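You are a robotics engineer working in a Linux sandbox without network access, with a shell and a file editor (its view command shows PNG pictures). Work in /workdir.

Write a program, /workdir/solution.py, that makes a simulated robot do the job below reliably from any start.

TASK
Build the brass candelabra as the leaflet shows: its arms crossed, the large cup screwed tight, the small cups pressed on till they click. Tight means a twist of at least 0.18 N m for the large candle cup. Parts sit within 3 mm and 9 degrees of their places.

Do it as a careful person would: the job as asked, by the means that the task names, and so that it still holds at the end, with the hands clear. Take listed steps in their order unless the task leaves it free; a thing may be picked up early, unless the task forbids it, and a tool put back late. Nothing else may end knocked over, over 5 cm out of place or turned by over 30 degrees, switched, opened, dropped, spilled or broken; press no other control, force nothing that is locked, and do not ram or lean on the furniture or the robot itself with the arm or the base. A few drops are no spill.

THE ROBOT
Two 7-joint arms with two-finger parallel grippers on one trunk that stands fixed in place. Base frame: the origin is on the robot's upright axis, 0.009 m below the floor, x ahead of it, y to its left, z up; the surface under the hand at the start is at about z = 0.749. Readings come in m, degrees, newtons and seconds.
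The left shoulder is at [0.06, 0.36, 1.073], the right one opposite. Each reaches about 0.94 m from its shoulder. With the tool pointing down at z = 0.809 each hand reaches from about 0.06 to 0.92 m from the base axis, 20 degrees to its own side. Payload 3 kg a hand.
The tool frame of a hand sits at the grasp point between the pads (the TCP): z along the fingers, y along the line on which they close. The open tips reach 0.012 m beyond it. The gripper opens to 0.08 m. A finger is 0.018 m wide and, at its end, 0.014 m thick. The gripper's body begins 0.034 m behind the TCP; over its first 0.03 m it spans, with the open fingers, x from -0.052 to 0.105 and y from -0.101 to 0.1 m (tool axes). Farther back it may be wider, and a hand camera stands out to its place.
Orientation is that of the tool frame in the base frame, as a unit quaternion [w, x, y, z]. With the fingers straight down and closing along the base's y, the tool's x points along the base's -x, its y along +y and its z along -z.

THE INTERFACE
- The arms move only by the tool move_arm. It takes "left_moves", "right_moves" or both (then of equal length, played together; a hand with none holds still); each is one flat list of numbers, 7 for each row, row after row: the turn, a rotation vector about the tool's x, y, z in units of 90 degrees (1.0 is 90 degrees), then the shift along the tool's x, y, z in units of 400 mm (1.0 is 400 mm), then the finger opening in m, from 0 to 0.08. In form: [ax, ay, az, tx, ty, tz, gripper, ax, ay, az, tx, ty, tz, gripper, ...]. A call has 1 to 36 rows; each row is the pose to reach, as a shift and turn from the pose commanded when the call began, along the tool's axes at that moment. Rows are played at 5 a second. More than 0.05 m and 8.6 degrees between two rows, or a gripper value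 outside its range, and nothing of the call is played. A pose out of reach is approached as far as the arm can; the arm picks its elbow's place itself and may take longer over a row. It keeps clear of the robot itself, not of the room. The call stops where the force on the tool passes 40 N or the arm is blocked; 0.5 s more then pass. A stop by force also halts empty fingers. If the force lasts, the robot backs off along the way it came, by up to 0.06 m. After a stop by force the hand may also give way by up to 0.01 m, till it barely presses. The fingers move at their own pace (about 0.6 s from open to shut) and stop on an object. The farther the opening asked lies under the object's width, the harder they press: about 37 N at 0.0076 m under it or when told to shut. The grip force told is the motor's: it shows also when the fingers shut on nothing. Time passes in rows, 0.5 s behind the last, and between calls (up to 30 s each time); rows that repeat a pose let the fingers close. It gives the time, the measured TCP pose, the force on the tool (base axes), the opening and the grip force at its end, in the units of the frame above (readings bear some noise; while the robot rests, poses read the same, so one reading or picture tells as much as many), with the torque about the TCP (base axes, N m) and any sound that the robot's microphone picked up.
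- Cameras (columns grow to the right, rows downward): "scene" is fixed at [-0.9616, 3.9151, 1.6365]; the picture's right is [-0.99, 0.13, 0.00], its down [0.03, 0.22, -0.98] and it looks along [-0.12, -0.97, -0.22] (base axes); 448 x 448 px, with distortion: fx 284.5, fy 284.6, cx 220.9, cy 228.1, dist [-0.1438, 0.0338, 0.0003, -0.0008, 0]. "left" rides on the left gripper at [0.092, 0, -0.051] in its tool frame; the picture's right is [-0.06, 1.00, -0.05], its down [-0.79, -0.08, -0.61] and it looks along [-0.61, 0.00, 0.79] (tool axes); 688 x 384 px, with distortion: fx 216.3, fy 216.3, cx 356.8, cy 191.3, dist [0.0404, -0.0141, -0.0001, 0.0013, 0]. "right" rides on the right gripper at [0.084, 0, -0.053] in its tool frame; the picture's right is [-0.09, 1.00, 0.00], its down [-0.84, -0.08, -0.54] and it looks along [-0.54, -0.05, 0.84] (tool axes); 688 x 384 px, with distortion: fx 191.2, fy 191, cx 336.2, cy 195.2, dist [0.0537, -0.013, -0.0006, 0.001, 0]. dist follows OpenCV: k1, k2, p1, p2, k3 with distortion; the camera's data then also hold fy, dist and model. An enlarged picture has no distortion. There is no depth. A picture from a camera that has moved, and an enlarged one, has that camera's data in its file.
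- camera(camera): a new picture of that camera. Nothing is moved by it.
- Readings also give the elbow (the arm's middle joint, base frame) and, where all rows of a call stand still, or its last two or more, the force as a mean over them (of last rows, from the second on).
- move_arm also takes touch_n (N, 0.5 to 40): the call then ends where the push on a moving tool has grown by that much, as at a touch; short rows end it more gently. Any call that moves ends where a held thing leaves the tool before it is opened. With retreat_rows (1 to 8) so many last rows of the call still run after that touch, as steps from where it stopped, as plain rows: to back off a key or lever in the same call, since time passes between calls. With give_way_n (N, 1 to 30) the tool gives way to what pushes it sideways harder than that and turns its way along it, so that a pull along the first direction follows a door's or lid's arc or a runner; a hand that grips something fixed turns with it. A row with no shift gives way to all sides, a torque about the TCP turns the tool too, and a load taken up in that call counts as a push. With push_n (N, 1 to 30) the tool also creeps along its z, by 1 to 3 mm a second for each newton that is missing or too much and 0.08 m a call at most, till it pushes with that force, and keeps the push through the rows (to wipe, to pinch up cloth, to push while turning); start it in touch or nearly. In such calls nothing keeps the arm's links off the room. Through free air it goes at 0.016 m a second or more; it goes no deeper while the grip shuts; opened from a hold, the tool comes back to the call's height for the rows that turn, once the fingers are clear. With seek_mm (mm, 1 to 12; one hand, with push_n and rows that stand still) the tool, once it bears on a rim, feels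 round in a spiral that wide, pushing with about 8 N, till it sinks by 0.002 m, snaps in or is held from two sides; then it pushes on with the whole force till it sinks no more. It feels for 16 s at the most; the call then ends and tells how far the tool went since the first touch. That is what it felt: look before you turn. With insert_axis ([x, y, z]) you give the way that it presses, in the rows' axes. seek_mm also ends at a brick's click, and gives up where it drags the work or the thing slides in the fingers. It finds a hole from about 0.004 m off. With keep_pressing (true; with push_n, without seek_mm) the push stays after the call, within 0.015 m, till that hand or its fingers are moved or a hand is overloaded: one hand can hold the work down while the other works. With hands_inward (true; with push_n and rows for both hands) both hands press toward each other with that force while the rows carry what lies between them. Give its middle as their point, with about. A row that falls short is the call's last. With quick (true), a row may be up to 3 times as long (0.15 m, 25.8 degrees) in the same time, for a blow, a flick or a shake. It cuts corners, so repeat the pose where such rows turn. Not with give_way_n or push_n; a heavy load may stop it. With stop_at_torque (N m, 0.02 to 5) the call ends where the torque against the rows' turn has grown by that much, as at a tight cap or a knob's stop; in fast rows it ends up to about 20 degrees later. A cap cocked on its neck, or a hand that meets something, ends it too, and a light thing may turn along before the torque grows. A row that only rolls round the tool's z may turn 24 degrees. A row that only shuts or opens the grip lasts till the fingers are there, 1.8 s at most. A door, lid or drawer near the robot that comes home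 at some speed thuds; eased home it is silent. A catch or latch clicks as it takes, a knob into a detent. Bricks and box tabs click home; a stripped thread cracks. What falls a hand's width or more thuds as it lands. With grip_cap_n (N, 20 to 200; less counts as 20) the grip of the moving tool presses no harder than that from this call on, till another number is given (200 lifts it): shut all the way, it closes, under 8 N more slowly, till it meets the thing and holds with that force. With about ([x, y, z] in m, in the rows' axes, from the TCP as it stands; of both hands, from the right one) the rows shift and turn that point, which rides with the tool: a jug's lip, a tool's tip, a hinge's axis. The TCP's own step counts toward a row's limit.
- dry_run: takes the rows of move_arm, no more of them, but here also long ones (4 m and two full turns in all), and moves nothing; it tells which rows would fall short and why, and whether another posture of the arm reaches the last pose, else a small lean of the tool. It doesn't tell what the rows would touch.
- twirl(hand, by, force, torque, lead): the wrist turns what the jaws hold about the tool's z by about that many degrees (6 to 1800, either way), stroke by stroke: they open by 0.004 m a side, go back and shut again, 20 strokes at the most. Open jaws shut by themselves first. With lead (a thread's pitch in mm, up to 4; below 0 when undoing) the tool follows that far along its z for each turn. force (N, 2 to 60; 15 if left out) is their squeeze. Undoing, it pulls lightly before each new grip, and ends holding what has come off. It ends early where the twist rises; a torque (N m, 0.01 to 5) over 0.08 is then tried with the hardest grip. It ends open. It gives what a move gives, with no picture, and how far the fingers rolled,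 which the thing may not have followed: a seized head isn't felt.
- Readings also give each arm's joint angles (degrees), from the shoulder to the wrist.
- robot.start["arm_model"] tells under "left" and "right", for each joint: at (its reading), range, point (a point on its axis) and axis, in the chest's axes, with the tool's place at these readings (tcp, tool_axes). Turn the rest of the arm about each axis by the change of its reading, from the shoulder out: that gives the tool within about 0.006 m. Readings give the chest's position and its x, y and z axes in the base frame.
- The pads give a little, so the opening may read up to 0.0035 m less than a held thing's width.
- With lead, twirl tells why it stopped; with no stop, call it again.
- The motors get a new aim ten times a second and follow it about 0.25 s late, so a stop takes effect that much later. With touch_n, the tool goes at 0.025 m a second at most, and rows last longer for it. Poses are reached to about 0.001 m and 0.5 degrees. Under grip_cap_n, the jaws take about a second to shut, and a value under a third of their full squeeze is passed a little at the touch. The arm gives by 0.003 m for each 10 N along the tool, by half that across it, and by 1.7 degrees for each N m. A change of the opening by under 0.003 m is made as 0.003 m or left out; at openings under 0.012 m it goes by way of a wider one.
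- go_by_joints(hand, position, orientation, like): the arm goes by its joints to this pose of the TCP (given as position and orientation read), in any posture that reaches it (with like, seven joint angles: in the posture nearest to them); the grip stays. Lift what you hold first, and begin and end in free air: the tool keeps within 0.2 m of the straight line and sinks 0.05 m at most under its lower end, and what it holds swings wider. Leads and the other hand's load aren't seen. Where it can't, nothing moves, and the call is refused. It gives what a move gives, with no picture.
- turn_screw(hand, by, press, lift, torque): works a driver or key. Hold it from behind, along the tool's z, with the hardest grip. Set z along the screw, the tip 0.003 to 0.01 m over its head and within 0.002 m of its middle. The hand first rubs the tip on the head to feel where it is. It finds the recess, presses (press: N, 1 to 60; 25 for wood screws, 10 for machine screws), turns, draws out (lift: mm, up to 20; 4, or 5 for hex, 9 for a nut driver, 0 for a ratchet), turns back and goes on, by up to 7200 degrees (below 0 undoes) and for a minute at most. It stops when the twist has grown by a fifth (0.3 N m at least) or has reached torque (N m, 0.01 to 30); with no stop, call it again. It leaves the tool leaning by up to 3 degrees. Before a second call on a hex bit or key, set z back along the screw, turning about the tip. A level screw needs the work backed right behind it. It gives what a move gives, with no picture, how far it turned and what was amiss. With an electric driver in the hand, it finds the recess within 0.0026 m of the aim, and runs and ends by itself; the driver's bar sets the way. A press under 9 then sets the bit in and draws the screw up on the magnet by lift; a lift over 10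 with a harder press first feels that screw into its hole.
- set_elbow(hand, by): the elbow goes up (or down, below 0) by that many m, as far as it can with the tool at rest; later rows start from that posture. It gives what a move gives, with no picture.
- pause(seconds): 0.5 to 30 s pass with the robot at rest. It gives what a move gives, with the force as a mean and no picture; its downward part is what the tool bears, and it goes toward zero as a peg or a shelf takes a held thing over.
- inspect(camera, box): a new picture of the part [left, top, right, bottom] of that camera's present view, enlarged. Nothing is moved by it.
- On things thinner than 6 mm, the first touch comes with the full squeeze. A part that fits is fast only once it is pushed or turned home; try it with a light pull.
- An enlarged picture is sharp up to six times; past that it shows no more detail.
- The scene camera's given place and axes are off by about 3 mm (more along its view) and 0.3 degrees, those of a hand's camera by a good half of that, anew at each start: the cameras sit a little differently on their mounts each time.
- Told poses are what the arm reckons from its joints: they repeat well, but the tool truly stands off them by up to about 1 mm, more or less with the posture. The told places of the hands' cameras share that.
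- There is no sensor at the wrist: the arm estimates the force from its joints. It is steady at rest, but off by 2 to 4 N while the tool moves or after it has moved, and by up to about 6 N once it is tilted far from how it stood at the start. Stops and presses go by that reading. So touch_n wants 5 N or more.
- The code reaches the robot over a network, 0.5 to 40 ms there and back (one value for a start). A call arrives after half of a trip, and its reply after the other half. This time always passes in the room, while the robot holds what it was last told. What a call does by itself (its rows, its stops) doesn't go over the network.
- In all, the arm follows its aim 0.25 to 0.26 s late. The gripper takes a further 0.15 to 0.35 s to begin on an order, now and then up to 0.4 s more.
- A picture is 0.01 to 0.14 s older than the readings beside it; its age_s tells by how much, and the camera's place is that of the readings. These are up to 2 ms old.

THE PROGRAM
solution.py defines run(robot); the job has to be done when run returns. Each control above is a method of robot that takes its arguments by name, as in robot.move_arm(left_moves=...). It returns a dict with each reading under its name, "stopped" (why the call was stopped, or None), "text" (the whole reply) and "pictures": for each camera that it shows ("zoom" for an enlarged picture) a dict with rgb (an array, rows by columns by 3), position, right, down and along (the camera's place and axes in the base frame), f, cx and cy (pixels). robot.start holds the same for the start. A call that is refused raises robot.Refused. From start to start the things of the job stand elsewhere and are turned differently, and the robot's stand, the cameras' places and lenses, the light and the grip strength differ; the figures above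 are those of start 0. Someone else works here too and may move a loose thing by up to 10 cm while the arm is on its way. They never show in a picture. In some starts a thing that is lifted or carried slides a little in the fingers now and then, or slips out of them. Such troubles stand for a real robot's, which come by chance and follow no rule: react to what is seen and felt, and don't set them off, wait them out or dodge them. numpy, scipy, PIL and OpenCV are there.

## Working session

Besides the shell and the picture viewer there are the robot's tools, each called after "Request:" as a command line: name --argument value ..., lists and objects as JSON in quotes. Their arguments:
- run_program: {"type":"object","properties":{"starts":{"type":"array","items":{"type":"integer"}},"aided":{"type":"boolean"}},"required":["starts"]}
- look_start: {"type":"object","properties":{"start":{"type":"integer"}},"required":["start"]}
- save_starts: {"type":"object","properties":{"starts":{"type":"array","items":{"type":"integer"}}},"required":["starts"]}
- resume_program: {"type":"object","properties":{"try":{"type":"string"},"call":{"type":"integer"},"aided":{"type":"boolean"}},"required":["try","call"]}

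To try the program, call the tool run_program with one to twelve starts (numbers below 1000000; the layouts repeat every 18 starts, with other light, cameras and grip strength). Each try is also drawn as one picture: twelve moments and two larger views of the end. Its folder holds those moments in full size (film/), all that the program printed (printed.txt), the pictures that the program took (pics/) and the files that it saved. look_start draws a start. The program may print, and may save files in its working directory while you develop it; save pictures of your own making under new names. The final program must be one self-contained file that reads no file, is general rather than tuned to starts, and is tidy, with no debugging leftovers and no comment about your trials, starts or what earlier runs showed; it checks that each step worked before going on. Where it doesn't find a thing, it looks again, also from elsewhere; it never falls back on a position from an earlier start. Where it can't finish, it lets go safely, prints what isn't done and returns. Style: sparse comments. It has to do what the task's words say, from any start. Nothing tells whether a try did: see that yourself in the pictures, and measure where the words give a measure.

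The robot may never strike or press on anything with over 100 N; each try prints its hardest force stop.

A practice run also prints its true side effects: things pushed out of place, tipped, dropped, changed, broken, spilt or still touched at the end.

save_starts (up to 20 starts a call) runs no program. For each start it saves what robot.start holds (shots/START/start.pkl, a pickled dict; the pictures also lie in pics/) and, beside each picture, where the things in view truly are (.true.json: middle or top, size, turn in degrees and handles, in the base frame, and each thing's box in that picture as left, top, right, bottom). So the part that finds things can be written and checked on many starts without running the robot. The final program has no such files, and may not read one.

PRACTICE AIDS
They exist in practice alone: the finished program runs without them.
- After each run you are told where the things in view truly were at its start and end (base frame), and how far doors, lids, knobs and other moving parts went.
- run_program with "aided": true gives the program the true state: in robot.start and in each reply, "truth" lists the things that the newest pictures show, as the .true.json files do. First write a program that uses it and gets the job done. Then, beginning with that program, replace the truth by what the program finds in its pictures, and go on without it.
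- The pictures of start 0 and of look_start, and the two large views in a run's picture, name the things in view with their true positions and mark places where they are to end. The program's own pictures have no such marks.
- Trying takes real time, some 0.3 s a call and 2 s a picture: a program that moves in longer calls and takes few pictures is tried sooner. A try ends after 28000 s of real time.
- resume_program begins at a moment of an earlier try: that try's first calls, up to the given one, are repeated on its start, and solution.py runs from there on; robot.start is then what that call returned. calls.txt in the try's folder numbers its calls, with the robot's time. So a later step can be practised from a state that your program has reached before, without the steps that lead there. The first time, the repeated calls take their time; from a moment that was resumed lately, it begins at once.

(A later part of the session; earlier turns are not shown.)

```bash
cd /workdir && cat src/b_vision.py src/d_bench.py
```

```text
# ---------------------------------------------------------------- pictures

class Camera:
    def __init__(self, p, R, focus, centre, size, dist=None):
        self.p, self.R, self.size, self.dist = p, R, size, dist
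        self.focus, self.centre = np.array(focus, float), np.array(centre, float)

    def adjusted(self, error):
        """The camera moved on its mount by three shifts (m) and three turns (degrees)."""
        return Camera(self.p + self.R @ error[:3], self.R @ turn(error[3:]), self.focus, self.centre, self.size,
                      self.dist)

    @property
    def pose(self):
        return self.p, self.R

    def carried(self, p, R):
        return Camera(p + R @ self.p, R @ self.R, self.focus, self.centre, self.size, self.dist)

    def project(self, points):
        local = (points - self.p) @ self.R
        flat = local[..., :2] / np.maximum(local[..., 2:], 1e-3)
        if self.dist is not None:
            k1, k2, p1, p2, k3 = self.dist
            x, y = np.moveaxis(np.clip(flat, -3, 3), -1, 0)
            r2 = np.minimum(x * x + y * y, 4.5)
            skew = np.stack([2 * p1 * x * y + p2 * (r2 + 2 * x * x), p1 * (r2 + 2 * y * y) + 2 * p2 * x * y], -1)
            flat = flat * (1 + r2 * (k1 + r2 * (k2 + r2 * k3)))[..., None] + skew
        return flat * self.focus + self.centre

    def rays(self, pixels):
        flat = (np.asarray(pixels, float) - self.centre) / self.focus
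        if self.dist is not None:
            flat = cv2.undistortPoints(flat.reshape(-1, 1, 2), np.eye(3), self.dist).reshape(flat.shape)
        return unit(np.concatenate([flat, np.ones_like(flat[..., :1])], -1)) @ self.R.T

    def on_level(self, pixels, z):
        rays = self.rays(pixels)
        return self.p + rays * (z - self.p[2]) / np.minimum(rays[..., 2:], -1e-3)

    def shows(self, pixels, border=2):
        return np.all((pixels >= border) & (pixels <= np.array(self.size) - 1 - border), -1)

    def facing(self, point, half, pixel):
        """An ideal camera at the same place that looks straight at the point."""
        along = unit(point - self.p)
        right = unit(np.cross(self.R[:, 1], along))
        count, focus = 2 * int(half / pixel) + 1, norm(point - self.p) / pixel
        return Camera(self.p, np.c_[right, np.cross(along, right), along], (focus, focus), (count // 2,) * 2,
                      (count, count))

    def grid(self):
        return np.stack(np.meshgrid(*map(np.arange, self.size)), -1)

    def draw(self, pieces, mask=None):
        mask = np.zeros(self.size[::-1], np.uint8) if mask is None else mask
        for pixels in pieces:
            hull = cv2.convexHull(np.clip(pixels * 16, -1e6, 1e6).astype(np.int32))
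            cv2.fillConvexPoly(mask, hull, 1, cv2.LINE_8, 4)
        return mask

    def fingers(self, tool, opening):
        return self.draw([self.project(tool[0] + piece @ tool[1].T) for piece in hand_pieces(opening)])

    def outline(self, body, mask=None):
        return self.draw(np.split(self.project(body.world(body.shape.hull)), body.shape.cuts), mask)


def camera_of(picture):
    axes = Rotation.from_matrix(np.array([picture["right"], picture["down"], picture["along"]]).T).as_matrix()
    return Camera(np.array(picture["position"], float), axes, (picture["f"], picture.get("fy", picture["f"])),
                  (picture["cx"], picture["cy"]), picture["rgb"].shape[1::-1],
                  np.array(picture["dist"], float) if "dist" in picture else None)


def hand_pieces(opening):
    """Convex pieces of the fingers and the palm, in the tool frame."""
    pieces = [corners((-0.016, -0.11, -0.08), (0.016, 0.11, -0.034))]
    for way in (1, -1):
        inner = opening / 2
        pad = corners((-0.0105, inner, -0.007), (0.0105, inner + 0.017, 0.0135))
        knuckle = corners((-0.012, inner + 0.008, -0.006), (0.012, inner + 0.018, -0.004))
        root = corners((-0.014, inner + 0.02, -0.04), (0.014, inner + 0.045, -0.034))
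        pieces += [pad * [1, way, 1], np.r_[knuckle, root] * [1, way, 1]]
    return pieces


def sample(image, pixels):
    pixels = np.asarray(pixels, np.float32)
    rows = pixels.reshape(-1, pixels.shape[-2], 2)
    values = cv2.remap(image, rows, None, cv2.INTER_LINEAR, borderMode=cv2.BORDER_REPLICATE)
    return values.reshape(pixels.shape[:-1] + image.shape[2:])


def grow(mask, radius):
    size = 2 * max(1, int(round(abs(radius)))) + 1
    kernel = cv2.getStructuringElement(cv2.MORPH_ELLIPSE, (size, size))
    return (cv2.dilate if radius > 0 else cv2.erode)(mask.astype(np.uint8), kernel)


def tones(rgb):
    """Redness, blueness and brightness, as logarithms."""
    r, g, b = np.moveaxis(np.log(rgb + 6.0), -1, 0)
    return np.stack([r - g, b - g, (r + 2 * g + b) / 4], -1)


class Shot:
    def __init__(self, rgb, camera, tool, opening):
        self.camera, self.tool = camera, tool
        self.image = cv2.GaussianBlur(rgb.astype(np.float32), (0, 0), 0.9)
        self.hidden = camera.fingers(tool, opening)
        slope = np.linalg.norm(self.image[::3, 2::3] - self.image[::3, :-2:3], axis=-1) / 2
        self.grain = max(0.25, float(np.percentile(slope, 35)))
        self.unlike = self.brassy = None

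    def open_at(self, pixels, border=2):
        return self.camera.shows(pixels, border) & (sample(self.hidden, pixels) == 0)

    def behind(self, *bodies):
        """The shot without the parts that these bodies hide."""
        shot = copy.copy(self)
        shot.hidden = self.hidden.copy()
        for body in bodies:
            shot.hidden |= grow(self.camera.outline(body), 4)
        return shot

    def tell_from_mat(self, points, expected=None):
        """Takes the commonest tone at these points as the mat's; unlike passes 1 where a pixel is no mat."""
        pixels, tone = self.camera.project(points), tones(self.image)
        seen = self.open_at(pixels)
        values = sample(tone, pixels[seen]) if seen.sum() > 20 else tone[::20, ::20].reshape(-1, 3)
        values = values[::1 + len(values) // 400]
        alike = np.linalg.norm((values[:, None] - values) * [1, 1, 0.2], axis=-1) < 0.07
        likely = values[:, 0] < -0.05 if expected is None else np.linalg.norm((values - expected)[:, :2], axis=1) < 0.12
        mat = np.median(values[alike[(alike.sum(1) * (likely + 0.1)).argmax()]], 0)
        red, blue, light = np.moveaxis(tone - mat, -1, 0)
        self.brassy = red - blue > 0.2
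        self.unlike = np.max([np.hypot(red, blue) / 0.24, (red - blue) / 0.2, np.abs(light + 0.1) / 0.85], 0)
        return mat


# ---------------------------------------------------------------- fitting shapes to edges

GOOD_FIT = 0.42


class Trace:
    """The picture's edges on short lines across a body's expected edges."""

    def __init__(self, shot, body, reach):
        self.camera = camera = shot.camera
        distance = max(0.03, (body.centre - camera.p) @ camera.R[:, 2])
        self.per_mm = camera.focus[0] * body.scale / distance
        points, ways = body.shape.edges(body.local(camera.p), max(0.6, 4 / self.per_mm))
        pixels = camera.project(body.world(points))
        tangents = camera.project(body.world(points + 0.1 * ways)) - pixels
        keep = shot.open_at(pixels, 4) & (np.linalg.norm(tangents, axis=1) > 0.02 * self.per_mm)
        in_view = keep.sum() >= 12
        keep |= not in_view
        self.points, self.pixels, tangents = points[keep], pixels[keep], unit(tangents[keep])
        self.normals = tangents[:, ::-1] * [1, -1]
        self.half = int(np.clip(reach * self.per_mm, 4, 70)) + 2
        self.offsets = np.arange(-self.half, self.half + 1)
        lines = self.pixels[:, None] + self.normals[:, None] * self.offsets[:, None]
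        colours = np.mean([sample(shot.image, lines + k * tangents[:, None]) for k in (-2, 0, 2)], 0)
        slope = np.linalg.norm(np.gradient(colours, axis=1), axis=-1)
        left, middle, right = slope[:, :-2], slope[:, 1:-1], slope[:, 2:]
        peak = (middle > left) & (middle >= right)
        strength = np.clip(middle / shot.grain - 1.5, 0, None)
        self.strength = np.pad(in_view * peak * strength / (strength + 2.5), ((0, 0), (1, 1))).astype(np.float32)
        fraction = peak * 0.5 * (left - right) / np.minimum(left - 2 * middle + right, -1e-6)
        self.places = self.offsets + np.pad(fraction, ((0, 0), (1, 1)))

    def shift(self, body):
        return ((self.camera.project(body.world(self.points)) - self.pixels) * self.normals).sum(1)

    def support(self, shifts, width):
        """How much edge lies under the points, for each row of shifts."""
        near = self.strength.copy()
        for k in range(1, min(int(2.5 * width) + 1, self.half)):
            fade = np.exp(-0.5 * (k / width) ** 2)
            near[:, k:] = np.maximum(near[:, k:], fade * self.strength[:, :-k])
            near[:, :-k] = np.maximum(near[:, :-k], fade * self.strength[:, k:])
        near[:, [0, -1]] = 0
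        columns = np.clip(shifts + self.half + 0.5, 0, 2 * self.half).astype(int)
        return near[np.arange(len(near)), columns].mean(-1)

    def nearest(self, shifts, width):
        weights = self.strength * np.exp(-0.5 * ((self.places - shifts[:, None]) / width) ** 2)
        rows, best = np.arange(len(weights)), weights.argmax(1)
        return self.places[rows, best], weights[rows, best]


def fit(scene, spread, reach):
    """Finds the numbers x for which the (shot, body) of scene(x) lie best on the pictures' edges.

    spread tells how far each number may be off, reach how far the edges may (mm). Gives x and a score, 0 to 1.
    """
    spread = np.array(spread, float)
    x, axes, chance = np.zeros(len(spread)), np.eye(len(spread)), np.random.default_rng(0)
    for share, search in ((1.0, True), (0.4, True), (0.15, False), (0.0, False)):
        span = max(reach * share, 0.6)
        traces = [Trace(*view, span) for view in scene(x * spread)]
        nudged = [scene((x + 0.01 * axis) * spread) for axis in axes]
        slopes = [np.array([trace.shift(views[i][1]) for views in nudged]).T / 0.01 for i, trace in enumerate(traces)]
        step = np.zeros(len(x))
        if search:
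            effect = np.mean([J.T @ J / len(J) / t.per_mm ** 2 for t, J in zip(traces, slopes)], 0)
            mixing = np.linalg.cholesky(np.linalg.inv(axes + effect / (0.4 * span) ** 2))
            best = step[None]
            for size, count in ((1.0, 1200), (0.35, 500), (0.12, 300)):
                steps = np.r_[best, best[chance.integers(len(best), size=count)]
                              + size * chance.normal(size=(count, len(x))) @ mixing.T]
                scores = np.mean([t.support(steps @ J.T, max(1.0, 0.08 * span * size ** 0.5 * t.per_mm))
                                  for t, J in zip(traces, slopes)], 0) - 0.003 * ((x + steps) ** 2).sum(1)
                best = steps[np.argsort(-scores)[:10]]
            step = best[0]
        for width in (2.0, 1.5, 1.2, 1.2):
            normal, pull, scores = axes.copy(), -x, []
            for trace, J in zip(traces, slopes):
                tolerance = width * max(1.0, 0.13 * trace.per_mm)
                places, weights = trace.nearest(J @ step, tolerance)
                normal += J.T @ (J * weights[:, None]) / tolerance ** 2
                pull = pull + J.T @ (weights * places) / tolerance ** 2
                scores.append(weights.mean())
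            step = np.linalg.solve(normal, pull)
        x = x + step
    return x * spread, float(np.mean(scores))


def locate(shots, body, shift, spin=(0, 0, 0), reach=4.0, pivot=None, axes=np.eye(3), growth=0.0):
    """Fits a body that is off by about shift (mm) and spin (degrees) along and about the axes."""
    spread = np.r_[np.multiply(shift, 1e-3), spin, growth]
    free = np.eye(7)[spread > 0]
    pivot = body.centre if pivot is None else pivot

    def placed(x):
        x = x @ free
        return body.moved(axes @ x[:3], axes @ x[3:6], x[6], pivot)

    x, score = fit(lambda x: [(shot, placed(x)) for shot in shots], free @ spread, reach)
    found = placed(x)
    found.score = score
    return found


def best_fit(bodies):
    return max(bodies, key=lambda body: body.score)


def locate_loose(shots, part, reach, rise=0.0):
    """Fits a part that stands or lies on the table."""
    spin = 4 * part.lying, 0, 1.5 if part.shape in ARMS else 6 * part.lying
    return locate(shots, part, (reach / 2, reach / 2, rise), spin, reach, axes=turn_z(heading(part.R[:, 0])))


def fit_size(shots, body, reach):
    return locate(shots, body, (5, 5, 10), reach=reach, growth=0.05)


def calibrate(foot, disc_shots, rod_shots):
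    """The foot's place, turn and size and the camera's error, from pictures that one hand took all round it."""
    def alone(shot, body, height, depth, spin, reach):
        axes = shot.camera.facing(body.on_axis(height), 1, 1).R
        body = locate([shot], body, (reach / 2.5, reach / 2.5, depth), reach=reach, axes=axes)
        return locate([shot], body, (0.4, 0.4, 0), (0, 0, spin), 1.5) if spin else body

    def unpack(x):
        return foot.moved(x[:3] / 1000, growth=x[3] / 100), x[4:] / [1000, 1000, 1000, 10, 10, 10]

    def misfit(x, sights):
        guess, error = unpack(x)
        gaps = [0.08 * x[4:]]
        for shot, body, height, trust in sights:
            camera, point = shot.camera.adjusted(error), body.on_axis(height)
            told = (point - shot.camera.p) @ shot.camera.R * guess.scale / body.scale
            true = (guess.on_axis(height) - camera.p) @ camera.R
            gaps += [1000 * (unit(told) * norm(true) - true), [1000 * trust * (norm(told) - norm(true))]]
        return np.concatenate(gaps)

    def solve(sights):
        sights = [sight for sight in sights if sight[1].score > 0.4]
        solution = least_squares(misfit, np.zeros(10), args=(sights,), loss="soft_l1", f_scale=0.3)
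        dbg('  calib', len(sights), np.linalg.norm(solution.fun[6:].reshape(-1, 4)[:, :3], axis=1).round(1), solution.fun[9::4].round(1))  #D
        return unpack(solution.x)

    foot = fit_size(disc_shots, foot.with_shape(DISC), 12)
    discs = [(shot, alone(shot, foot, 10, 6, 0, 7), 10, 0.3) for shot in disc_shots]
    rod = solve(discs)[0].with_shape(rod_shape(150))
    rods = [best_fit(alone(shot, rod.moved(spin=yaw * UP), 190, 0, 4, 7) for yaw in range(0, 90, 15))
            for shot in rod_shots]
    for _ in range(2):
        yaws = np.array([heading(body.R[:, 0]) for body in rods])
        middle = min(yaws, key=lambda yaw: np.abs(wrap(yaws - yaw, 90)).sum())
        yaw = middle + np.clip(wrap(yaws - middle, 90), -2, 2).mean()
        dbg('  yaws', wrap(yaws, 90), [round(b.score, 2) for b in rods])  #D
        found, error = solve(discs + [(shot, body, 190, 0) for shot, body in zip(rod_shots, rods)])
        rod = Body(rod.shape, found.p, turn_z(yaw), found.scale)
        rods = [alone(shot, rod.seen_from(*shot.camera.adjusted(error).pose).carried(*shot.camera.pose), 190, 0, 2, 2)
                for shot in rod_shots]
    if np.median([body.score for body in rods]) < 0.4:
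        raise Trouble("the rod is not to be made out")
    return rod.with_shape(FOOT), error


# ---------------------------------------------------------------- the table and what is on it

CELL = 0.005
PLAN = np.stack(np.meshgrid(np.arange(0.1, 1.35, CELL), np.arange(-0.95, 0.95, CELL), indexing="ij"), -1)
RESTS = {TALL: (0, 98, 180), BALL: (0, 90), SPOOL: (0, 90), PAN: (0, 180), LARGE: (0, 80, 89, 180),
         SMALL: (0, 75, 89, 180), LONG: (0, 76, 158), SHORT: (0, 76, 158)}
LEAFLET_HEIGHT, LEAFLET_SLOPE = 0.3, 1.5


def largest_patch(mask):
    count, labels, stats, _ = cv2.connectedComponentsWithStats(mask.astype(np.uint8))
    return labels == 1 + stats[1:, cv2.CC_STAT_AREA].argmax() if count > 1 else mask > 0


class Bench:
    def __init__(self):
        self.z, self.scale = 0.745, 0.001
        self.foot, self.loose, self.fitted = None, [], []
        self.leaflet = np.zeros((0, 3))
        # Till the table is mapped, it is taken to fill the hands' reach.
        self.borders = np.array([[1, 0, 0, 0.95], [0, 1, 0, 0.3], [-1, 0, 0, -0.35], [0, -1, 0, 0.3]])

    def cells(self, height=0.0):
        return np.dstack([PLAN, np.full(PLAN.shape[:2], self.z + height)])

    def on_foot(self, body):
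        return body.carried(self.foot.p, self.foot.R)

    def built(self):
        return [self.foot, *map(self.on_foot, self.fitted)] if self.foot else []

    def handle(self):
        """Where the candelabra can be carried, by its rod or its large cup, and its width there."""
        free = [height for shape, height in STACK.items() if all(part.shape is not shape for part in self.fitted)]
        height, width = (max(192, free[0] + 14.5), 8) if free else (STACK[LARGE] + 29, 30)
        return self.foot.on_axis(height), width * self.scale

    def all_of(self, shape):
        return [part for part in self.loose if part.shape is shape]

    def holds(self, shapes):
        return all(len(self.all_of(shape)) >= shapes.count(shape) for shape in shapes)

    def inset(self, points):
        """How far the points lie inside the table's edges."""
        return (self.borders[:, 3] - points @ self.borders[:, :3].T).min(-1)

    def resting(self, shape, spot, yaw=0.0, tilt=0.0):
        body = Body(shape, np.zeros(3), turn_z(yaw) @ turn_x(tilt), self.scale)
        return body.moved(np.r_[spot[:2] - body.centre[:2], self.z - body.lowest])

    def bare_mat(self, shot):
        pixels = shot.camera.project(self.cells())
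        return largest_patch(grow(grow(shot.open_at(pixels) & (sample(shot.unlike, pixels) < 0.6), -1), 1))

    def find_disc(self, shots):
        """Where the shots best show a disc of the foot's size with mat around it."""
        total, count = np.zeros((2, *PLAN.shape[:2]), np.float32)
        for shot in shots:
            pixels = shot.camera.project(self.cells(0.006))
            total += shot.open_at(pixels) * (sample(shot.unlike, pixels) > 1)
            count += shot.open_at(pixels)
        radius = CELL * np.hypot(*np.mgrid[-17:18, -17:18])
        inner, outer = radius < 0.052, (radius > 0.068) & (radius < 0.085)
        match = cv2.filter2D((total + 0.01) / (count + 0.01), -1, inner / inner.sum() - outer / outer.sum())
        match = cv2.GaussianBlur(match, (0, 0), 1.0)
        return self.cells().reshape(-1, 3)[match.argmax()]

    def map_out(self, shots):
        """Finds the table's edges, and the leaflet as the one large patch on it that never shows the mat."""
        mat = np.any([self.bare_mat(shot) for shot in shots], 0)
        self.mat = mat  #D
        patch = PLAN[largest_patch(grow(mat, -4))].astype(np.float32)
        yaw = wrap(cv2.minAreaRect(patch * 1000)[2], 90)
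        normals = np.array([turn_z(yaw + 90 * k)[:, 0] for k in range(4)])
        self.borders = np.c_[normals, np.percentile(patch @ normals[:, :2].T, 99.7, axis=0) + 4 * CELL]
        cells = self.cells()
        covered = ~mat & (self.inset(cells) > 0) & (np.linalg.norm(cells - self.foot.p, axis=-1) > 0.07)
        core = largest_patch(grow(covered, -8))
        if not core.any():
            return
        ground = cells[covered & (grow(core, 12) > 0)]
        centre = cells[core]
        facing = max((turn_z(angle)[:, 0] for angle in range(-40, 41)),
                     key=lambda way: (centre @ way < (centre @ way).min() + 0.012).sum())
        heights = np.minimum(LEAFLET_SLOPE * (ground @ facing - (centre @ facing).min() + 9.5 * CELL), LEAFLET_HEIGHT)
        solid = np.concatenate([ground[heights >= h] + h * UP for h in np.arange(0, LEAFLET_HEIGHT, 0.012)])
        solid = np.unique(np.round(solid / 0.012), axis=0) * 0.012
        self.leaflet = solid[cKDTree(solid).query_ball_point(solid, 0.013, return_length=True) < 7]

    def obstacles(self, bodies, hands):
        points = [body.world(body.shape.skin) for body in bodies] + [hand.skin for hand in hands]
        return Obstacles(np.concatenate(points + [self.leaflet]), self.z, self.borders[0])

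    def screen(self, camera, bodies):
        """The pixels that these bodies or the leaflet cover."""
        mask = camera.draw([camera.project(self.leaflet)] if len(self.leaflet) else [])
        for body in bodies:
            camera.outline(body, mask)
        return mask

    def is_gone(self, shot, body):
        pixels = shot.camera.project(body.world(0.7 * body.shape.skin + 0.15 * body.shape.height * UP)
                                     if body.shape not in ARMS else body.world(body.shape.skin))
        seen = shot.open_at(pixels)
        return seen.mean() > 0.5 and (sample(shot.unlike, pixels[seen]) > 0.7).mean() < 0.5

    def strangers(self, shot, known):
        """The outlines, on the table, of things in the picture that are none of the known ones."""
        camera = shot.camera
        places = camera.on_level(camera.grid(), self.z + 0.015)
        pixel = (places - camera.p) @ camera.R[:, 2] / camera.focus[0]
        steep = np.linalg.norm(places - camera.p, axis=-1) < 1.8 * (camera.p[2] - self.z)
        usable = steep & (shot.hidden == 0) & camera.shows(camera.grid())
        per_mm = 0.001 / np.median(pixel[usable]) if usable.any() else 1
        odd = (shot.unlike > 1) & usable & (self.inset(places) > 0.018)
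        odd &= grow(self.screen(camera, known), 4 * per_mm) == 0
        count, labels = cv2.connectedComponents(grow(odd, 4 * per_mm))
        found = []
        for label in range(1, count):
            blob = odd & (labels == label)
            if (pixel[blob & shot.brassy] ** 2).sum() > 1.5e-4 and usable[labels == label].all():
                found.append(places[blob])
        return sorted(found, key=len, reverse=True)

    def guesses(self, outline):
        spot = outline.mean(0)
        way = np.linalg.svd(outline - spot, full_matrices=False)[2][0]
        length = np.ptp(outline @ way)
        for shape, tilt in ((shape, tilt) for shape in RESTS for tilt in RESTS[shape]):
            if shape not in ARMS:
                yaws = range(0, 360, 15) if 0 < tilt < 180 else [0]
            else:
                yaws = heading(way) + np.arange(0, 360 if tilt else 180, 3) if length > 0.12 else []
                yaws = [yaw for yaw in yaws if abs(wrap(yaw - heading(way), 180)) < 20]
            yield from (self.resting(shape, spot, yaw, tilt) for yaw in yaws)

    def recognise(self, shot, outline, known):
        """The parts that the thing with this outline may be, the likeliest first."""
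        spot, pixel, band = outline.mean(0), 0.001, 3
        view = shot.camera.facing(spot, np.linalg.norm(outline - spot, axis=1).max() + 0.03, pixel)
        source = shot.camera.project(view.p + view.rays(view.grid()))
        clear = shot.open_at(source) & (self.screen(view, known) == 0)
        filled = np.where(clear, np.clip(2 * sample(shot.unlike, source) - 1.3, 0, 1), 0.25).astype(np.float32)
        ranked = []
        for body in self.guesses(outline):
            mask = view.outline(body)
            rim = grow(mask, band) - mask
            left, top, width, height = cv2.boundingRect(rim)
            inner = mask - 0.7 * grow(mask, -band)
            template = (inner / inner.sum() - rim / rim.sum())[top:top + height, left:left + width]
            _, match, _, at = cv2.minMaxLoc(cv2.matchTemplate(filled, template.astype(np.float32), cv2.TM_CCORR))
            centre = view.on_level(view.project(body.centre) + at - (left, top), body.centre[2])
            if np.linalg.norm(outline[:, :2] - centre[:2], axis=1).min() < 0.02:
                ranked.append((match + 0.2 * (body.shape in ARMS), body.moved(centre - body.centre)))
        found = []
        for match, body in sorted(ranked, key=lambda entry: -entry[0]):
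            if match > 0.5 and len(found) < 8 and not any(body.resembles(other) for other in found):
                found.append(locate_loose([shot], body, 3))
                found[-1].score += 0.5 * (min(match, 1) - 1)
        return sorted(found, key=lambda body: -body.score)
```

```bash
cd /workdir && cat src/e_plans.py src/f_scout.py
```

```text
# ---------------------------------------------------------------- choosing grasps and places

PAD = 0.003
FINGER_ROOM = 0.014
HOVER, LIFT = 0.09, 0.03
YAWS = range(0, 360, 15)
TILTS = (-35, -30, -20, -10, 0, 10, 20, 30, 45, 52, 60)
# Where the pads hold a part, and its width there.
HOLDS = {TALL: (55, 26), BALL: (14, 36), SPOOL: (21, 26), LONG: (11.5, 24), SHORT: (11.5, 24), PAN: (12, 52),
         LARGE: (29, 30), SMALL: (22, 26)}
FALLEN_HOLDS = {**HOLDS, TALL: (24, 36), PAN: (-6, 22), LONG: (28, 40), SHORT: (28, 40)}
RIGHTS_ITSELF = {TALL: 12, BALL: 25, SPOOL: 22, LONG: 20, SHORT: 20, PAN: 92, LARGE: 16, SMALL: 16}


@functools.cache
def lowest_tcp(tilt):
    """The least height of the TCP over the table at this tilt."""
    points = np.concatenate([corners(*box) for box in hand_boxes(WIDE)])
    return 0.002 - (points @ attitude(0, tilt).T)[:, 2].min()


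def tilt_costs(shape):
    """A slanted hold lets the rod pass the palm, so that the lowest parts need not fall far."""
    if shape in (TALL, BALL):
        return {45: 0, 30: 0.6, 0: 1.8, 10: 2, -10: 2, 20: 2, -20: 2.1, -30: 2.3}
    if shape is SMALL:
        return {0: 0, 10: 1, -10: 1, 20: 2.5, -20: 2.5, 30: 4}
    return {0: 0, 10: 0.4, -10: 0.4, 20: 0.8, -20: 0.9, 30: 1.3, -30: 1.6, 45: 2}


def rest_tilt(body):
    """The tilt at which the body comes to rest if it is let go on the table."""
    rests = [0] if body.tilt < RIGHTS_ITSELF[body.shape] else RESTS[body.shape]
    return min(rests, key=lambda rest: abs(rest - body.tilt))


def post_under(seat):
    """The rod or peg that a part at this seat is put on, and the height of its top over the seat."""
    if seat.shape is SMALL:
        return Body(SAUCER, seat.on_axis(-CUP_SEAT), seat.R, seat.scale), PEG - CUP_SEAT
    height = STACK[seat.shape]
    return Body(rod_shape(max(height, 150)), seat.on_axis(-height), seat.R, seat.scale), TIP - height


def release_height(seat, load):
    """How far over its seat (mm) the load has to be let go, before the post's top meets the gripper."""
    top = post_under(seat)[1]
    lengths = np.arange(0, top + 2, 2.0)
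    gaps = box_distance(load.world(np.outer(lengths, UP)), hand_boxes(WIDE)[:-4]).min(1)
    return top - lengths[(gaps < 0.008).argmax() - 1] if (gaps < 0.008).any() else 0.0


class Grasp:
    def __init__(self, hand, part, yaw, tilt, end=0):
        self.hand, self.part, self.yaw, self.tilt = hand, part, yaw, tilt
        height, width = (HOLDS if part.tilt < 10 else FALLEN_HOLDS)[part.shape]
        self.point, endwise = (end * ARMS.get(part.shape, 0), 0, height), part.lying and yaw % 180 == 0
        if endwise:
            self.point, width = (0, 5, part.shape.height / 2), part.shape.height
        self.width = width * part.scale
        self.opening = min(WIDE, self.width + FINGER_ROOM + 0.006 * endwise)

    def pose(self, back=0.0):
        R = attitude(heading(self.part.R[:, 0]) + self.yaw, self.tilt)
        p = self.part.world(self.point) - PAD * R[:, 2]
        return np.r_[p[:2], max(p[2], self.part.lowest + lowest_tcp(self.tilt))] - back * R[:, 2], R

    @property
    def load(self):
        return self.part.seen_from(*self.pose())

    def fits(self):
        return box_distance(self.load.world(self.part.shape.skin), hand_boxes(self.opening)).min() > 0.002


def grasp_families(hand, part, tilt):
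    """Lists of grasps; those of one list hold the part alike."""
    if part.lying and part.shape in ARMS:
        families = [[Grasp(hand, part, yaw, tilt, end)] for yaw in (90, 270) for end in (1, -1)]
    elif part.lying:
        families = [[Grasp(hand, part, yaw, tilt)] for yaw in (90, 270, 0, 180)]
    else:
        families = [[Grasp(hand, part, yaw, tilt) for yaw in ((0, 180) if part.shape in ARMS else YAWS)]]
    return [family for family in families if family[0].fits()]


def cheapest(options):
    return min(options, key=lambda option: option[0], default=(np.inf, None))


def chosen(option, what):
    if not np.isfinite(option[0]):
        raise Trouble(f"no arm can {what}")
    return option[1]


class Planner:
    """Its choices are pairs of a cost and what was chosen; an infinite cost means that there is no way."""

    def __init__(self, bench, hands):
        self.bench, self.hands = bench, hands

    def among(self, hand, bodies):
        return self.bench.obstacles(bodies, [other for other in self.hands if other is not hand])

    def obstacles(self, hand, without=None, built=None):
        bodies = self.bench.loose + (built or self.bench.built())
        return self.among(hand, [body for body in bodies if body is not without])

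    @staticmethod
    def rate(hand, poses, obstacles, opening, ways_out=()):
        """The cost of each pose, together with those that lie (up, back) from it."""
        costs = np.zeros(len(poses))
        failed = [sum(norm(p - q) < 0.13 and np.trace(R.T @ Q) > 2.9 for q, Q in hand.failures) for p, R in poses]
        for up, back in ((0, 0), *ways_out):
            left = np.flatnonzero(np.isfinite(costs))
            if len(left):
                joints, strain = hand.linkage.inverse([(p + up * UP - back * R[:, 2], R)
                                                       for p, R in (poses[i] for i in left)])
                gaps = np.zeros(len(left))
                gaps[strain < np.inf] = hand.clearance(joints[strain < np.inf], obstacles, opening)
                tight = np.where(gaps > 0, 2 * np.clip(1 - gaps / 0.02, 0, 1) ** 2, np.inf)
                costs[left] = np.maximum(costs[left], strain + tight)
        return costs + 0.5 * np.array(failed)

    def rate_grasps(self, grasps, obstacles):
        return self.rate(grasps[0].hand, [grasp.pose() for grasp in grasps], obstacles, grasps[0].opening,
                         ((0, HOVER), (0, HOVER / 2), (LIFT, 0)))

    def best_grasp(self, family, built=None):
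        return cheapest(zip(self.rate_grasps(family, self.obstacles(family[0].hand, family[0].part, built)), family))

    def hardship(self, part, built=None):
        """The cost of the best grasp on the part, or 1 if there is an easy one."""
        best = np.inf
        for tilt, hand in itertools.product(tilt_costs(part.shape) if part.tilt < 10 else TILTS, self.hands):
            for family in grasp_families(hand, part, tilt) if best > 1 else ():
                best = min(best, self.best_grasp(family, built)[0])
        return max(best, 1)

    def in_the_way(self, part):
        """A thing that blocks the way to the part, and points along the lane that the arm needs."""
        bench, options = self.bench, []
        others = [[body] for body in bench.loose if body is not part] + [bench.built()]
        efforts = np.r_[np.full(len(others) - 1, 2), 12]
        for hand in self.hands:
            grasps = [grasp for tilt in TILTS for family in grasp_families(hand, part, tilt) for grasp in family]
            costs = self.rate_grasps(grasps, self.among(hand, []))
            grasps, costs = list(itertools.compress(grasps, costs < np.inf)), costs[costs < np.inf]
            blocks = np.isinf([self.rate_grasps(grasps, self.among(hand, bodies)) for bodies in others if grasps])
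            for cost, grasp, blocked in zip(costs, grasps, blocks.T):
                if blocked.any():
                    options.append((cost + efforts[blocked].sum(), (grasp, others[blocked.argmax()][0])))
        grasp, blocker = chosen(cheapest(options), f"get at the {part.shape.name}")
        linkage = grasp.hand.linkage
        points, axes = linkage.forward(linkage.inverse([grasp.pose(), grasp.pose(HOVER)])[0])[:2]
        lane = np.r_[linkage.balls(points, axes, grasp.hand.side)[0].reshape(-1, 3), [part.centre]]
        return blocker, lane[lane[:, 2] < bench.z + 0.1 + blocker.shape.height * blocker.scale]

    def best_mounting(self, hand, tilt, seat, built=None):
        """The tool's axes for putting a part, held at this tilt, on its seat."""
        grasp = Grasp(hand, self.bench.resting(seat.shape, seat.p), 0, tilt)
        load, (_, top) = grasp.load, post_under(seat)
        height = release_height(seat, load)
        frames = [attitude(heading(seat.R[:, 0]) + yaw, tilt) for yaw in ((0, 180) if seat.shape in ARMS else YAWS)]
        built = [body for body in built or self.bench.built() if body.shape is not FOOT and norm(body.p - seat.p) > 1e-6]
        obstacles = self.obstacles(hand, built=built + [self.bench.foot.with_shape(DISC)])
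        costs = self.rate(hand, [(seat.on_axis(height) - R @ load.p, R) for R in frames], obstacles, grasp.opening,
                          (((top - height + 15) * seat.scale, 0), (0, 0.06)))
        return cheapest(zip(costs, frames))

    def mountings(self, seat, built=None):
        for (tilt, extra), hand in itertools.product(tilt_costs(seat.shape).items(), self.hands):
            cost, R = self.best_mounting(hand, tilt, seat, built)
            yield extra + cost, (hand, tilt, R)

    def direct(self, parts, seat):
        """A grasp on one of the parts and the tool's axes at the seat."""
        best = np.inf, None
        for tilt, extra in tilt_costs(seat.shape).items():
            for hand in self.hands if extra < best[0] else ():
                cost, R = self.best_mounting(hand, tilt, seat)
                for part in parts:
                    if part.tilt < 10 and extra + cost < best[0]:
                        more, grasp = cheapest(map(self.best_grasp, grasp_families(hand, part, tilt)))
                        best = cheapest([best, (extra + cost + more, (grasp, R))])
        return best

    def free_spots(self, hand, part, takers, lane=()):
        """A few roomy places for the part, off the lane, that this hand and one of the takers reach well."""
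        bench, spots = self.bench, self.bench.cells()[::4, ::4].reshape(-1, 3)
        size = part.shape.radius * part.scale

        def stretch(arm):
            distance = np.linalg.norm((spots - arm.linkage.shoulder)[:, :2], axis=1)
            return 30 * np.clip(np.abs(distance - 0.57) - 0.13, 0, None)

        def crowding(point, wish):
            return np.clip(wish - np.linalg.norm((spots - point)[:, :2], axis=1), 0, None)

        obstacles = self.among(hand, bench.loose) if part is bench.foot else self.obstacles(hand, part)
        room = obstacles.tree.query(spots + 0.015 * UP)[0] - size
        if part is bench.foot:
            aloft = spots + 0.18 * UP
            room = np.minimum(room, np.minimum(obstacles.tree.query(aloft)[0], obstacles.room(aloft)) - 0.135)
        costs = (stretch(hand) + np.min([stretch(taker) for taker in takers], 0) + 15 * np.clip(0.1 - room, 0, None)
                 + 25 * crowding(bench.foot.p, 0.21 + size) * (part is not bench.foot) - crowding(part.p, 2) + 2
                 + 60 * np.max([crowding(point, 0.15) for point in lane], 0, initial=0)
                 + 20 * np.clip(0.08 + size - bench.inset(spots), 0, None))
        slack = (part.shape in ARMS) * (size - 0.04)
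        costs[(room + slack < 0.025) | (bench.inset(spots) + slack < 0.04 + size)] = np.inf
        for _ in range(3):
            cost, spot = costs.min(), spots[costs.argmin()]
            costs[np.linalg.norm(spots - spot, axis=1) < 0.12] = np.inf
            yield cost, spot

    def best_setting(self, hand, load, spots, obstacles):
        """A pose that sets the load on one of the spots, as nearly upright as can be."""
        def drawback(pose):
            """A part needs room round it and, while it lies, is best stood up with its top toward the shoulder."""
            part = load.carried(*pose)
            points = part.world(shape.skin[::3])
            room = min(obstacles.distance(points).min(), self.bench.inset(points).min() - 0.015)
            askew = abs(wrap(heading(part.R[:, 2]) - heading(hand.linkage.shoulder - part.p)))
            return 25 * max(0, 0.06 - room) + (rest_tilt(part) > 0) * askew / 40 if room > 0.012 else np.inf

        shape, best, choices = load.shape, (np.inf, None), []
        for tilt in TILTS:
            body = load.carried(np.zeros(3), attitude(0, tilt))
            rest = rest_tilt(body)
            fall, off = max(0, lowest_tcp(tilt) + body.lowest), abs(body.tilt - rest) / RIGHTS_ITSELF[shape]
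            if fall < 0.009 and off < 1:
                cost = 7 * round(rest / 90) + 1.5 * off ** 2 + 200 * fall + abs(tilt) / 200
                choices.append((cost, tilt, fall - body.lowest))
        for (extra, tilt, height), (more, spot) in itertools.product(sorted(choices), spots):
            if extra + more < best[0]:
                frames = [attitude(yaw, tilt) for yaw in YAWS]
                poses = [(spot - R @ load.centre * [1, 1, 0] + height * UP, R) for R in frames]
                costs = self.rate(hand, poses, obstacles, 0.06, ((0.04, 0), (0, 0.06))) + list(map(drawback, poses))
                best = cheapest([best, *zip(costs + extra + more, poses)])
        return best

    def indirect(self, parts, takers, lane=()):
        """A grasp on one of the parts, and spots for it where one of the takers gets at it."""
        best = np.inf, None
        for part, hand in itertools.product(parts, self.hands):
            spots, obstacles = list(self.free_spots(hand, part, takers, lane)), self.obstacles(hand, part)
            for tilt in sorted(TILTS, key=abs, reverse=part.tilt > 10):
                for family in grasp_families(hand, part, tilt) if spots[0][0] + 0.2 < best[0] else ():
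                    cost, grasp = self.best_grasp(family)
                    if cost + spots[0][0] < best[0]:
                        cost += self.best_setting(hand, grasp.load, spots, obstacles)[0]
                        best = cheapest([best, (cost, (grasp, spots))])
        return best

    def foot_move(self, lane):
        """A hand, its axes and the spot to which it can carry the foot."""
        bench, options = self.bench, []
        (hold, width), frames = bench.handle(), [attitude(yaw) for yaw in YAWS]
        for hand, other in (self.hands, self.hands[::-1]):
            obstacles = self.among(hand, bench.loose)
            gripping = self.rate(hand, [(hold, R) for R in frames],
                                 self.among(hand, [body for body in bench.built() if body.shape is SMALL]), width + 0.02)
            for extra, spot in self.free_spots(hand, bench.foot, [other], lane):
                costs = sum(self.rate(hand, [(p, R) for R in frames], obstacles, width, [(self.rise_to(spot), 0)])
                            for p in np.linspace(hold, hold + spot - bench.foot.p, 4))
                options += [(extra + cost, (hand, R, spot)) for cost, R in zip(gripping + costs, frames)]
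        return cheapest(options)

    def rise_to(self, spot):
        """How high the foot has to be lifted on its way to the spot."""
        bench = self.bench
        way = cKDTree(np.linspace(bench.foot.p, spot, 20)[2:, :2])
        skins = [part.world(part.shape.skin) for part in bench.loose]
        tops = [skin[:, 2].max() for skin in skins if way.query(skin[:, :2])[0].min() < 66 * bench.scale]
        return max(tops, default=bench.z) - bench.z + 0.016

    def turning(self, seat):
        """A hand and its axes for screwing the large cup, with the wrist in the middle of its range."""
        options = []
        for hand in self.hands:
            R = attitude(heading(seat.p - hand.linkage.shoulder) + hand.side * hand.linkage.limits[:, 6].mean())
            poses = [(seat.on_axis(35), turn_z(yaw) @ R) for yaw in (0, -35, 35, -70, 70)]
            options.append((self.rate(hand, poses, self.obstacles(hand), 0.06, [(0.04, 0)]).max(), (hand, R)))
        return cheapest(options)

    def takers(self, seat):
        options = list(self.mountings(seat))
        return {hand for cost, (hand, _, _) in options if cost <= cheapest(options)[0] + 1}

    def seats(self):
        """Where the parts belong, in the foot's frame and the leaflet's order; the long arm points the handier way."""
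        bench, layouts = self.bench, []
        for yaw in (0, 90):
            stack = {shape: Body(shape, height * bench.scale * UP, turn_z(yaw + 90 * (shape is SHORT)), bench.scale)
                     for shape, height in STACK.items()}
            cups = [Body(SMALL, stack[arm].world((end * ARMS[arm], 0, CUP_SEAT)), stack[arm].R, bench.scale)
                    for arm in (SHORT, LONG) for end in (1, -1)]
            built, cost = [bench.on_foot(seat) for seat in stack.values()], 0
            for seat in map(bench.on_foot, cups):
                cost += min(8, cheapest(self.mountings(seat, built))[0])
            layouts.append((cost, [*stack.values(), *cups]))
        return cheapest(layouts)[1]

    def viewpoint(self, hand, point, distance, yaw=None, tilt=0):
        """A pose from which the hand sees the point, near the yaw and tilt that are wished."""
        angles = list(itertools.product(YAWS, (-25, -12, 0, 15, 30)))
        poses = [(point - distance * R[:, 2], R) for R in itertools.starmap(attitude, angles)]
        wishes = [abs(t - tilt) / 15 + (0 if yaw is None else abs(wrap(y - yaw)) / 25) for y, t in angles]
        return cheapest(zip(self.rate(hand, poses, self.obstacles(hand), WIDE) + wishes, poses))

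    def sightings(self, hand, post, R):
        """Two places near the post from which the camera sees it past the load."""
        tip, obstacles, options = post.on_axis(post.shape.height), self.obstacles(hand), []
        shifts = np.concatenate([ring(radius, gap, 10) for radius in (0.025, 0.045) for gap in (0.016, 0.035)])
        places = tip + shifts - R @ hand.load.p
        joints, strain = hand.linkage.inverse([(p, R) for p in places])
        usable = (strain < np.inf) & (hand.clearance(joints, obstacles, hand.opening, hand.load) > 0.004)
        for p, shift in zip(places[usable], shifts[usable]):
            camera = hand.lens.carried(p, R)
            hidden = grow(camera.outline(hand.load.carried(p, R), camera.fingers((p, R), hand.opening)), 3)
            pixels = camera.project(post.world(post.shape.skin))
            seen = camera.shows(pixels, 8) & (sample(hidden, pixels) == 0)
            options.append((5 * norm(shift) - 2 * seen.mean(), p, unit(camera.p - tip)))
        pairs = itertools.combinations(options, 2)
        return cheapest((a[0] + b[0] - 4 * min(norm(a[2] - b[2]), 0.5), (a[1], b[1])) for a, b in pairs)


# ---------------------------------------------------------------- looking round

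LOOKOUTS = (((0.58, 0.38), (0.58, 0.1)), ((0.45, 0.22), (0.7, 0.2), (0.5, -0.08), (0.6, 0.55)))
# Yaw, tilt and distance of the hand.
FOOT_VIEWS = ((0, 10, 0.24), (0, 30, 0.05), (0, -25, 0.05), (90, 0, 0.1), (-30, 0, 0.04), (-150, 15, 0.05))


class Scout:
    """Finds the things on the table."""

    def __init__(self, bench, hands, planner):
        self.bench, self.hands, self.planner = bench, hands, planner
        self.mat_tones, self.doubts = {}, []

    def travel(self, hand, p, R):
        for other in self.hands:
            if other is not hand and norm(other.p - other.park[0]) > 0.02:
                other.travel(*other.park, self.planner.obstacles(other))
        hand.travel(p, R, self.planner.obstacles(hand))

    def view(self, hand, point, distance, yaw, tilt):
        self.travel(hand, *chosen(self.planner.viewpoint(hand, point, distance, yaw, tilt), "get a close look"))

    def on_mat(self, hand, shot):
        cells = self.bench.cells()[::2, ::2].reshape(-1, 3)
        self.mat_tones.setdefault(hand, shot.tell_from_mat(cells[self.bench.inset(cells) > 0], self.mat_tones.get(hand)))
        return shot

    def lookouts(self, places, hands):
        for hand, (x, y) in itertools.product(hands, places):
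            self.travel(hand, np.array([x, hand.side * y, self.bench.z + 0.455]), attitude(0, 25))
            if hand.grip < WIDE:
                hand.set_grip(WIDE)
            yield hand

    def find_foot(self):
        """The foot's disc, roughly, and the pictures that were taken of the table."""
        bench, shots = self.bench, []
        for places in LOOKOUTS:
            shots += [self.on_mat(hand, hand.photo()) for hand in self.lookouts(places, self.hands)]
            disc = fit_size(shots, Body(DISC, bench.find_disc(shots), np.eye(3), bench.scale), 20)
            dbg('disc', disc.p, disc.scale, disc.score)  #D
            if disc.score > GOOD_FIT:
                return disc, shots
        raise Trouble("the foot is not to be seen")

    def study_foot(self, hand):
        """Measures the foot from all sides, and with it how the hand's camera sits."""
        bench, foot, views = self.bench, self.bench.foot, []
        outward, hand.eye_error = heading(foot.p - hand.linkage.shoulder), np.zeros(6)
        for yaw, tilt, distance in FOOT_VIEWS:
            self.view(hand, foot.on_axis(TIP), distance, outward + hand.side * yaw, tilt)
            views.append((hand.zoom(foot.world(DISC.hull), 0.012), hand.zoom(foot.world(rod_shape(165).hull), 0.014)))
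        bench.foot, hand.eye_error = calibrate(foot, *zip(*views))
        dbg('foot', hand.name, bench.foot.p, heading(bench.foot.R[:, 0]), bench.foot.scale * 1e3, hand.eye_error * [1e3, 1e3, 1e3, 1, 1, 1])  #D
        return bench.foot

    def study_arm(self, hand):
        """Measures where the candelabra stands by its long arm."""
        arm, shots = next(body for body in self.bench.built() if body.shape is LONG), []
        for yaw in (-40, 40):
            self.view(hand, self.bench.foot.on_axis(TIP), 0.08, heading(arm.p - hand.linkage.shoulder) + yaw, 15)
            shots.append(hand.zoom(arm.world(ring(arm.shape.radius, HUB, 12)), 0.01))
        found = best_fit(locate(shots, arm.moved(spin=yaw * UP), (2, 2, 0), (0, 0, 3), 8) for yaw in range(-90, 90, 5))
        dbg('arm', found.p, found.score, heading(found.R[:, 0]))  #D
        if found.score < GOOD_FIT:
            raise Trouble("the candelabra is not to be made out")
        self.bench.foot = self.bench.foot.seen_from(arm.p, arm.R).carried(found.p, found.R)

    def get_bearings(self):
        bench = self.bench
        disc, shots = self.find_foot()
        if bench.foot is None:
            bench.foot, bench.z = disc.with_shape(FOOT), disc.p[2]
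            bench.map_out(shots)
        bench.foot = bench.foot.moved((disc.p - bench.foot.p) * [1, 1, 0])
        if any(body.shape is LONG for body in bench.fitted):
            self.study_arm(min(self.hands, key=lambda hand: norm(hand.linkage.shoulder - disc.p)))
            return
        first, second = map(self.study_foot, self.hands[::-1])
        if norm((first.p - second.p)[:2]) > 0.005:
            raise Trouble("the hands see the foot in different places")
        spin = wrap(heading(first.R[:, 0]) - heading(second.R[:, 0]), 90) / 2
        bench.foot = second.moved((first.p - second.p) / 2, spin * UP, (first.scale / second.scale - 1) / 2)
        bench.z, bench.scale = bench.foot.p[2], bench.foot.scale

    def look(self, hand):
        """Brings the list of loose parts up to date with what the hand sees from where it is."""
        bench, shot = self.bench, self.on_mat(hand, hand.photo())
        unhidden = shot.behind(*bench.built())
        dbg('  gone', [p.shape.name for p in bench.loose if bench.is_gone(unhidden, p)]) if any(bench.is_gone(unhidden, p) for p in bench.loose) else 0  #D
        bench.loose = [part for part in bench.loose if not bench.is_gone(unhidden, part)]
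        for outline in bench.strangers(shot, bench.built() + bench.loose)[:14]:
            close = self.on_mat(hand, hand.zoom(outline, 0.02))
            found = bench.recognise(close, outline, bench.built() + bench.loose)
            dbg('  see', outline.mean(0), [(f.shape.name, round(f.tilt), round(f.score, 2)) for f in found[:2]])  #D
            if found and found[0].score > max([GOOD_FIT] + [other.score + 0.06 for other in found[1:]]):
                bench.loose.append(found[0])
            else:
                self.doubts.append(outline.mean(0))

    def look_closer(self):
        """Gives hands that stand over the things that could not be made out."""
        seen, doubts, self.doubts = [], self.doubts, []
        for spot in doubts:
            if all(norm((spot - place)[:2]) > 0.03 for place in seen + [part.centre for part in self.bench.loose]):
                seen.append(spot)
                inward = heading(self.bench.foot.p - spot)
                views = {hand: self.planner.viewpoint(hand, spot, 0.2, inward, 15) for hand in self.hands}
                hand = min(views, key=lambda hand: views[hand][0])
                if np.isfinite(views[hand][0]) and len(seen) < 8:
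                    self.travel(hand, *views[hand][1])
                    yield hand

    def survey(self, wanted):
        """Looks round, from more and more places, till all of the wanted shapes are found."""
        bench, self.doubts = self.bench, []
        hands = sorted(self.hands, key=lambda hand: -norm(hand.p - hand.park[0]))
        for places in LOOKOUTS:
            bench.loose = [part for part in bench.loose if len(bench.all_of(part.shape)) <= wanted.count(part.shape)]
            stations = itertools.chain(self.lookouts(places[::-1], hands), self.look_closer())
            while not bench.holds(wanted) and (hand := next(stations, None)):
                self.look(hand)
```

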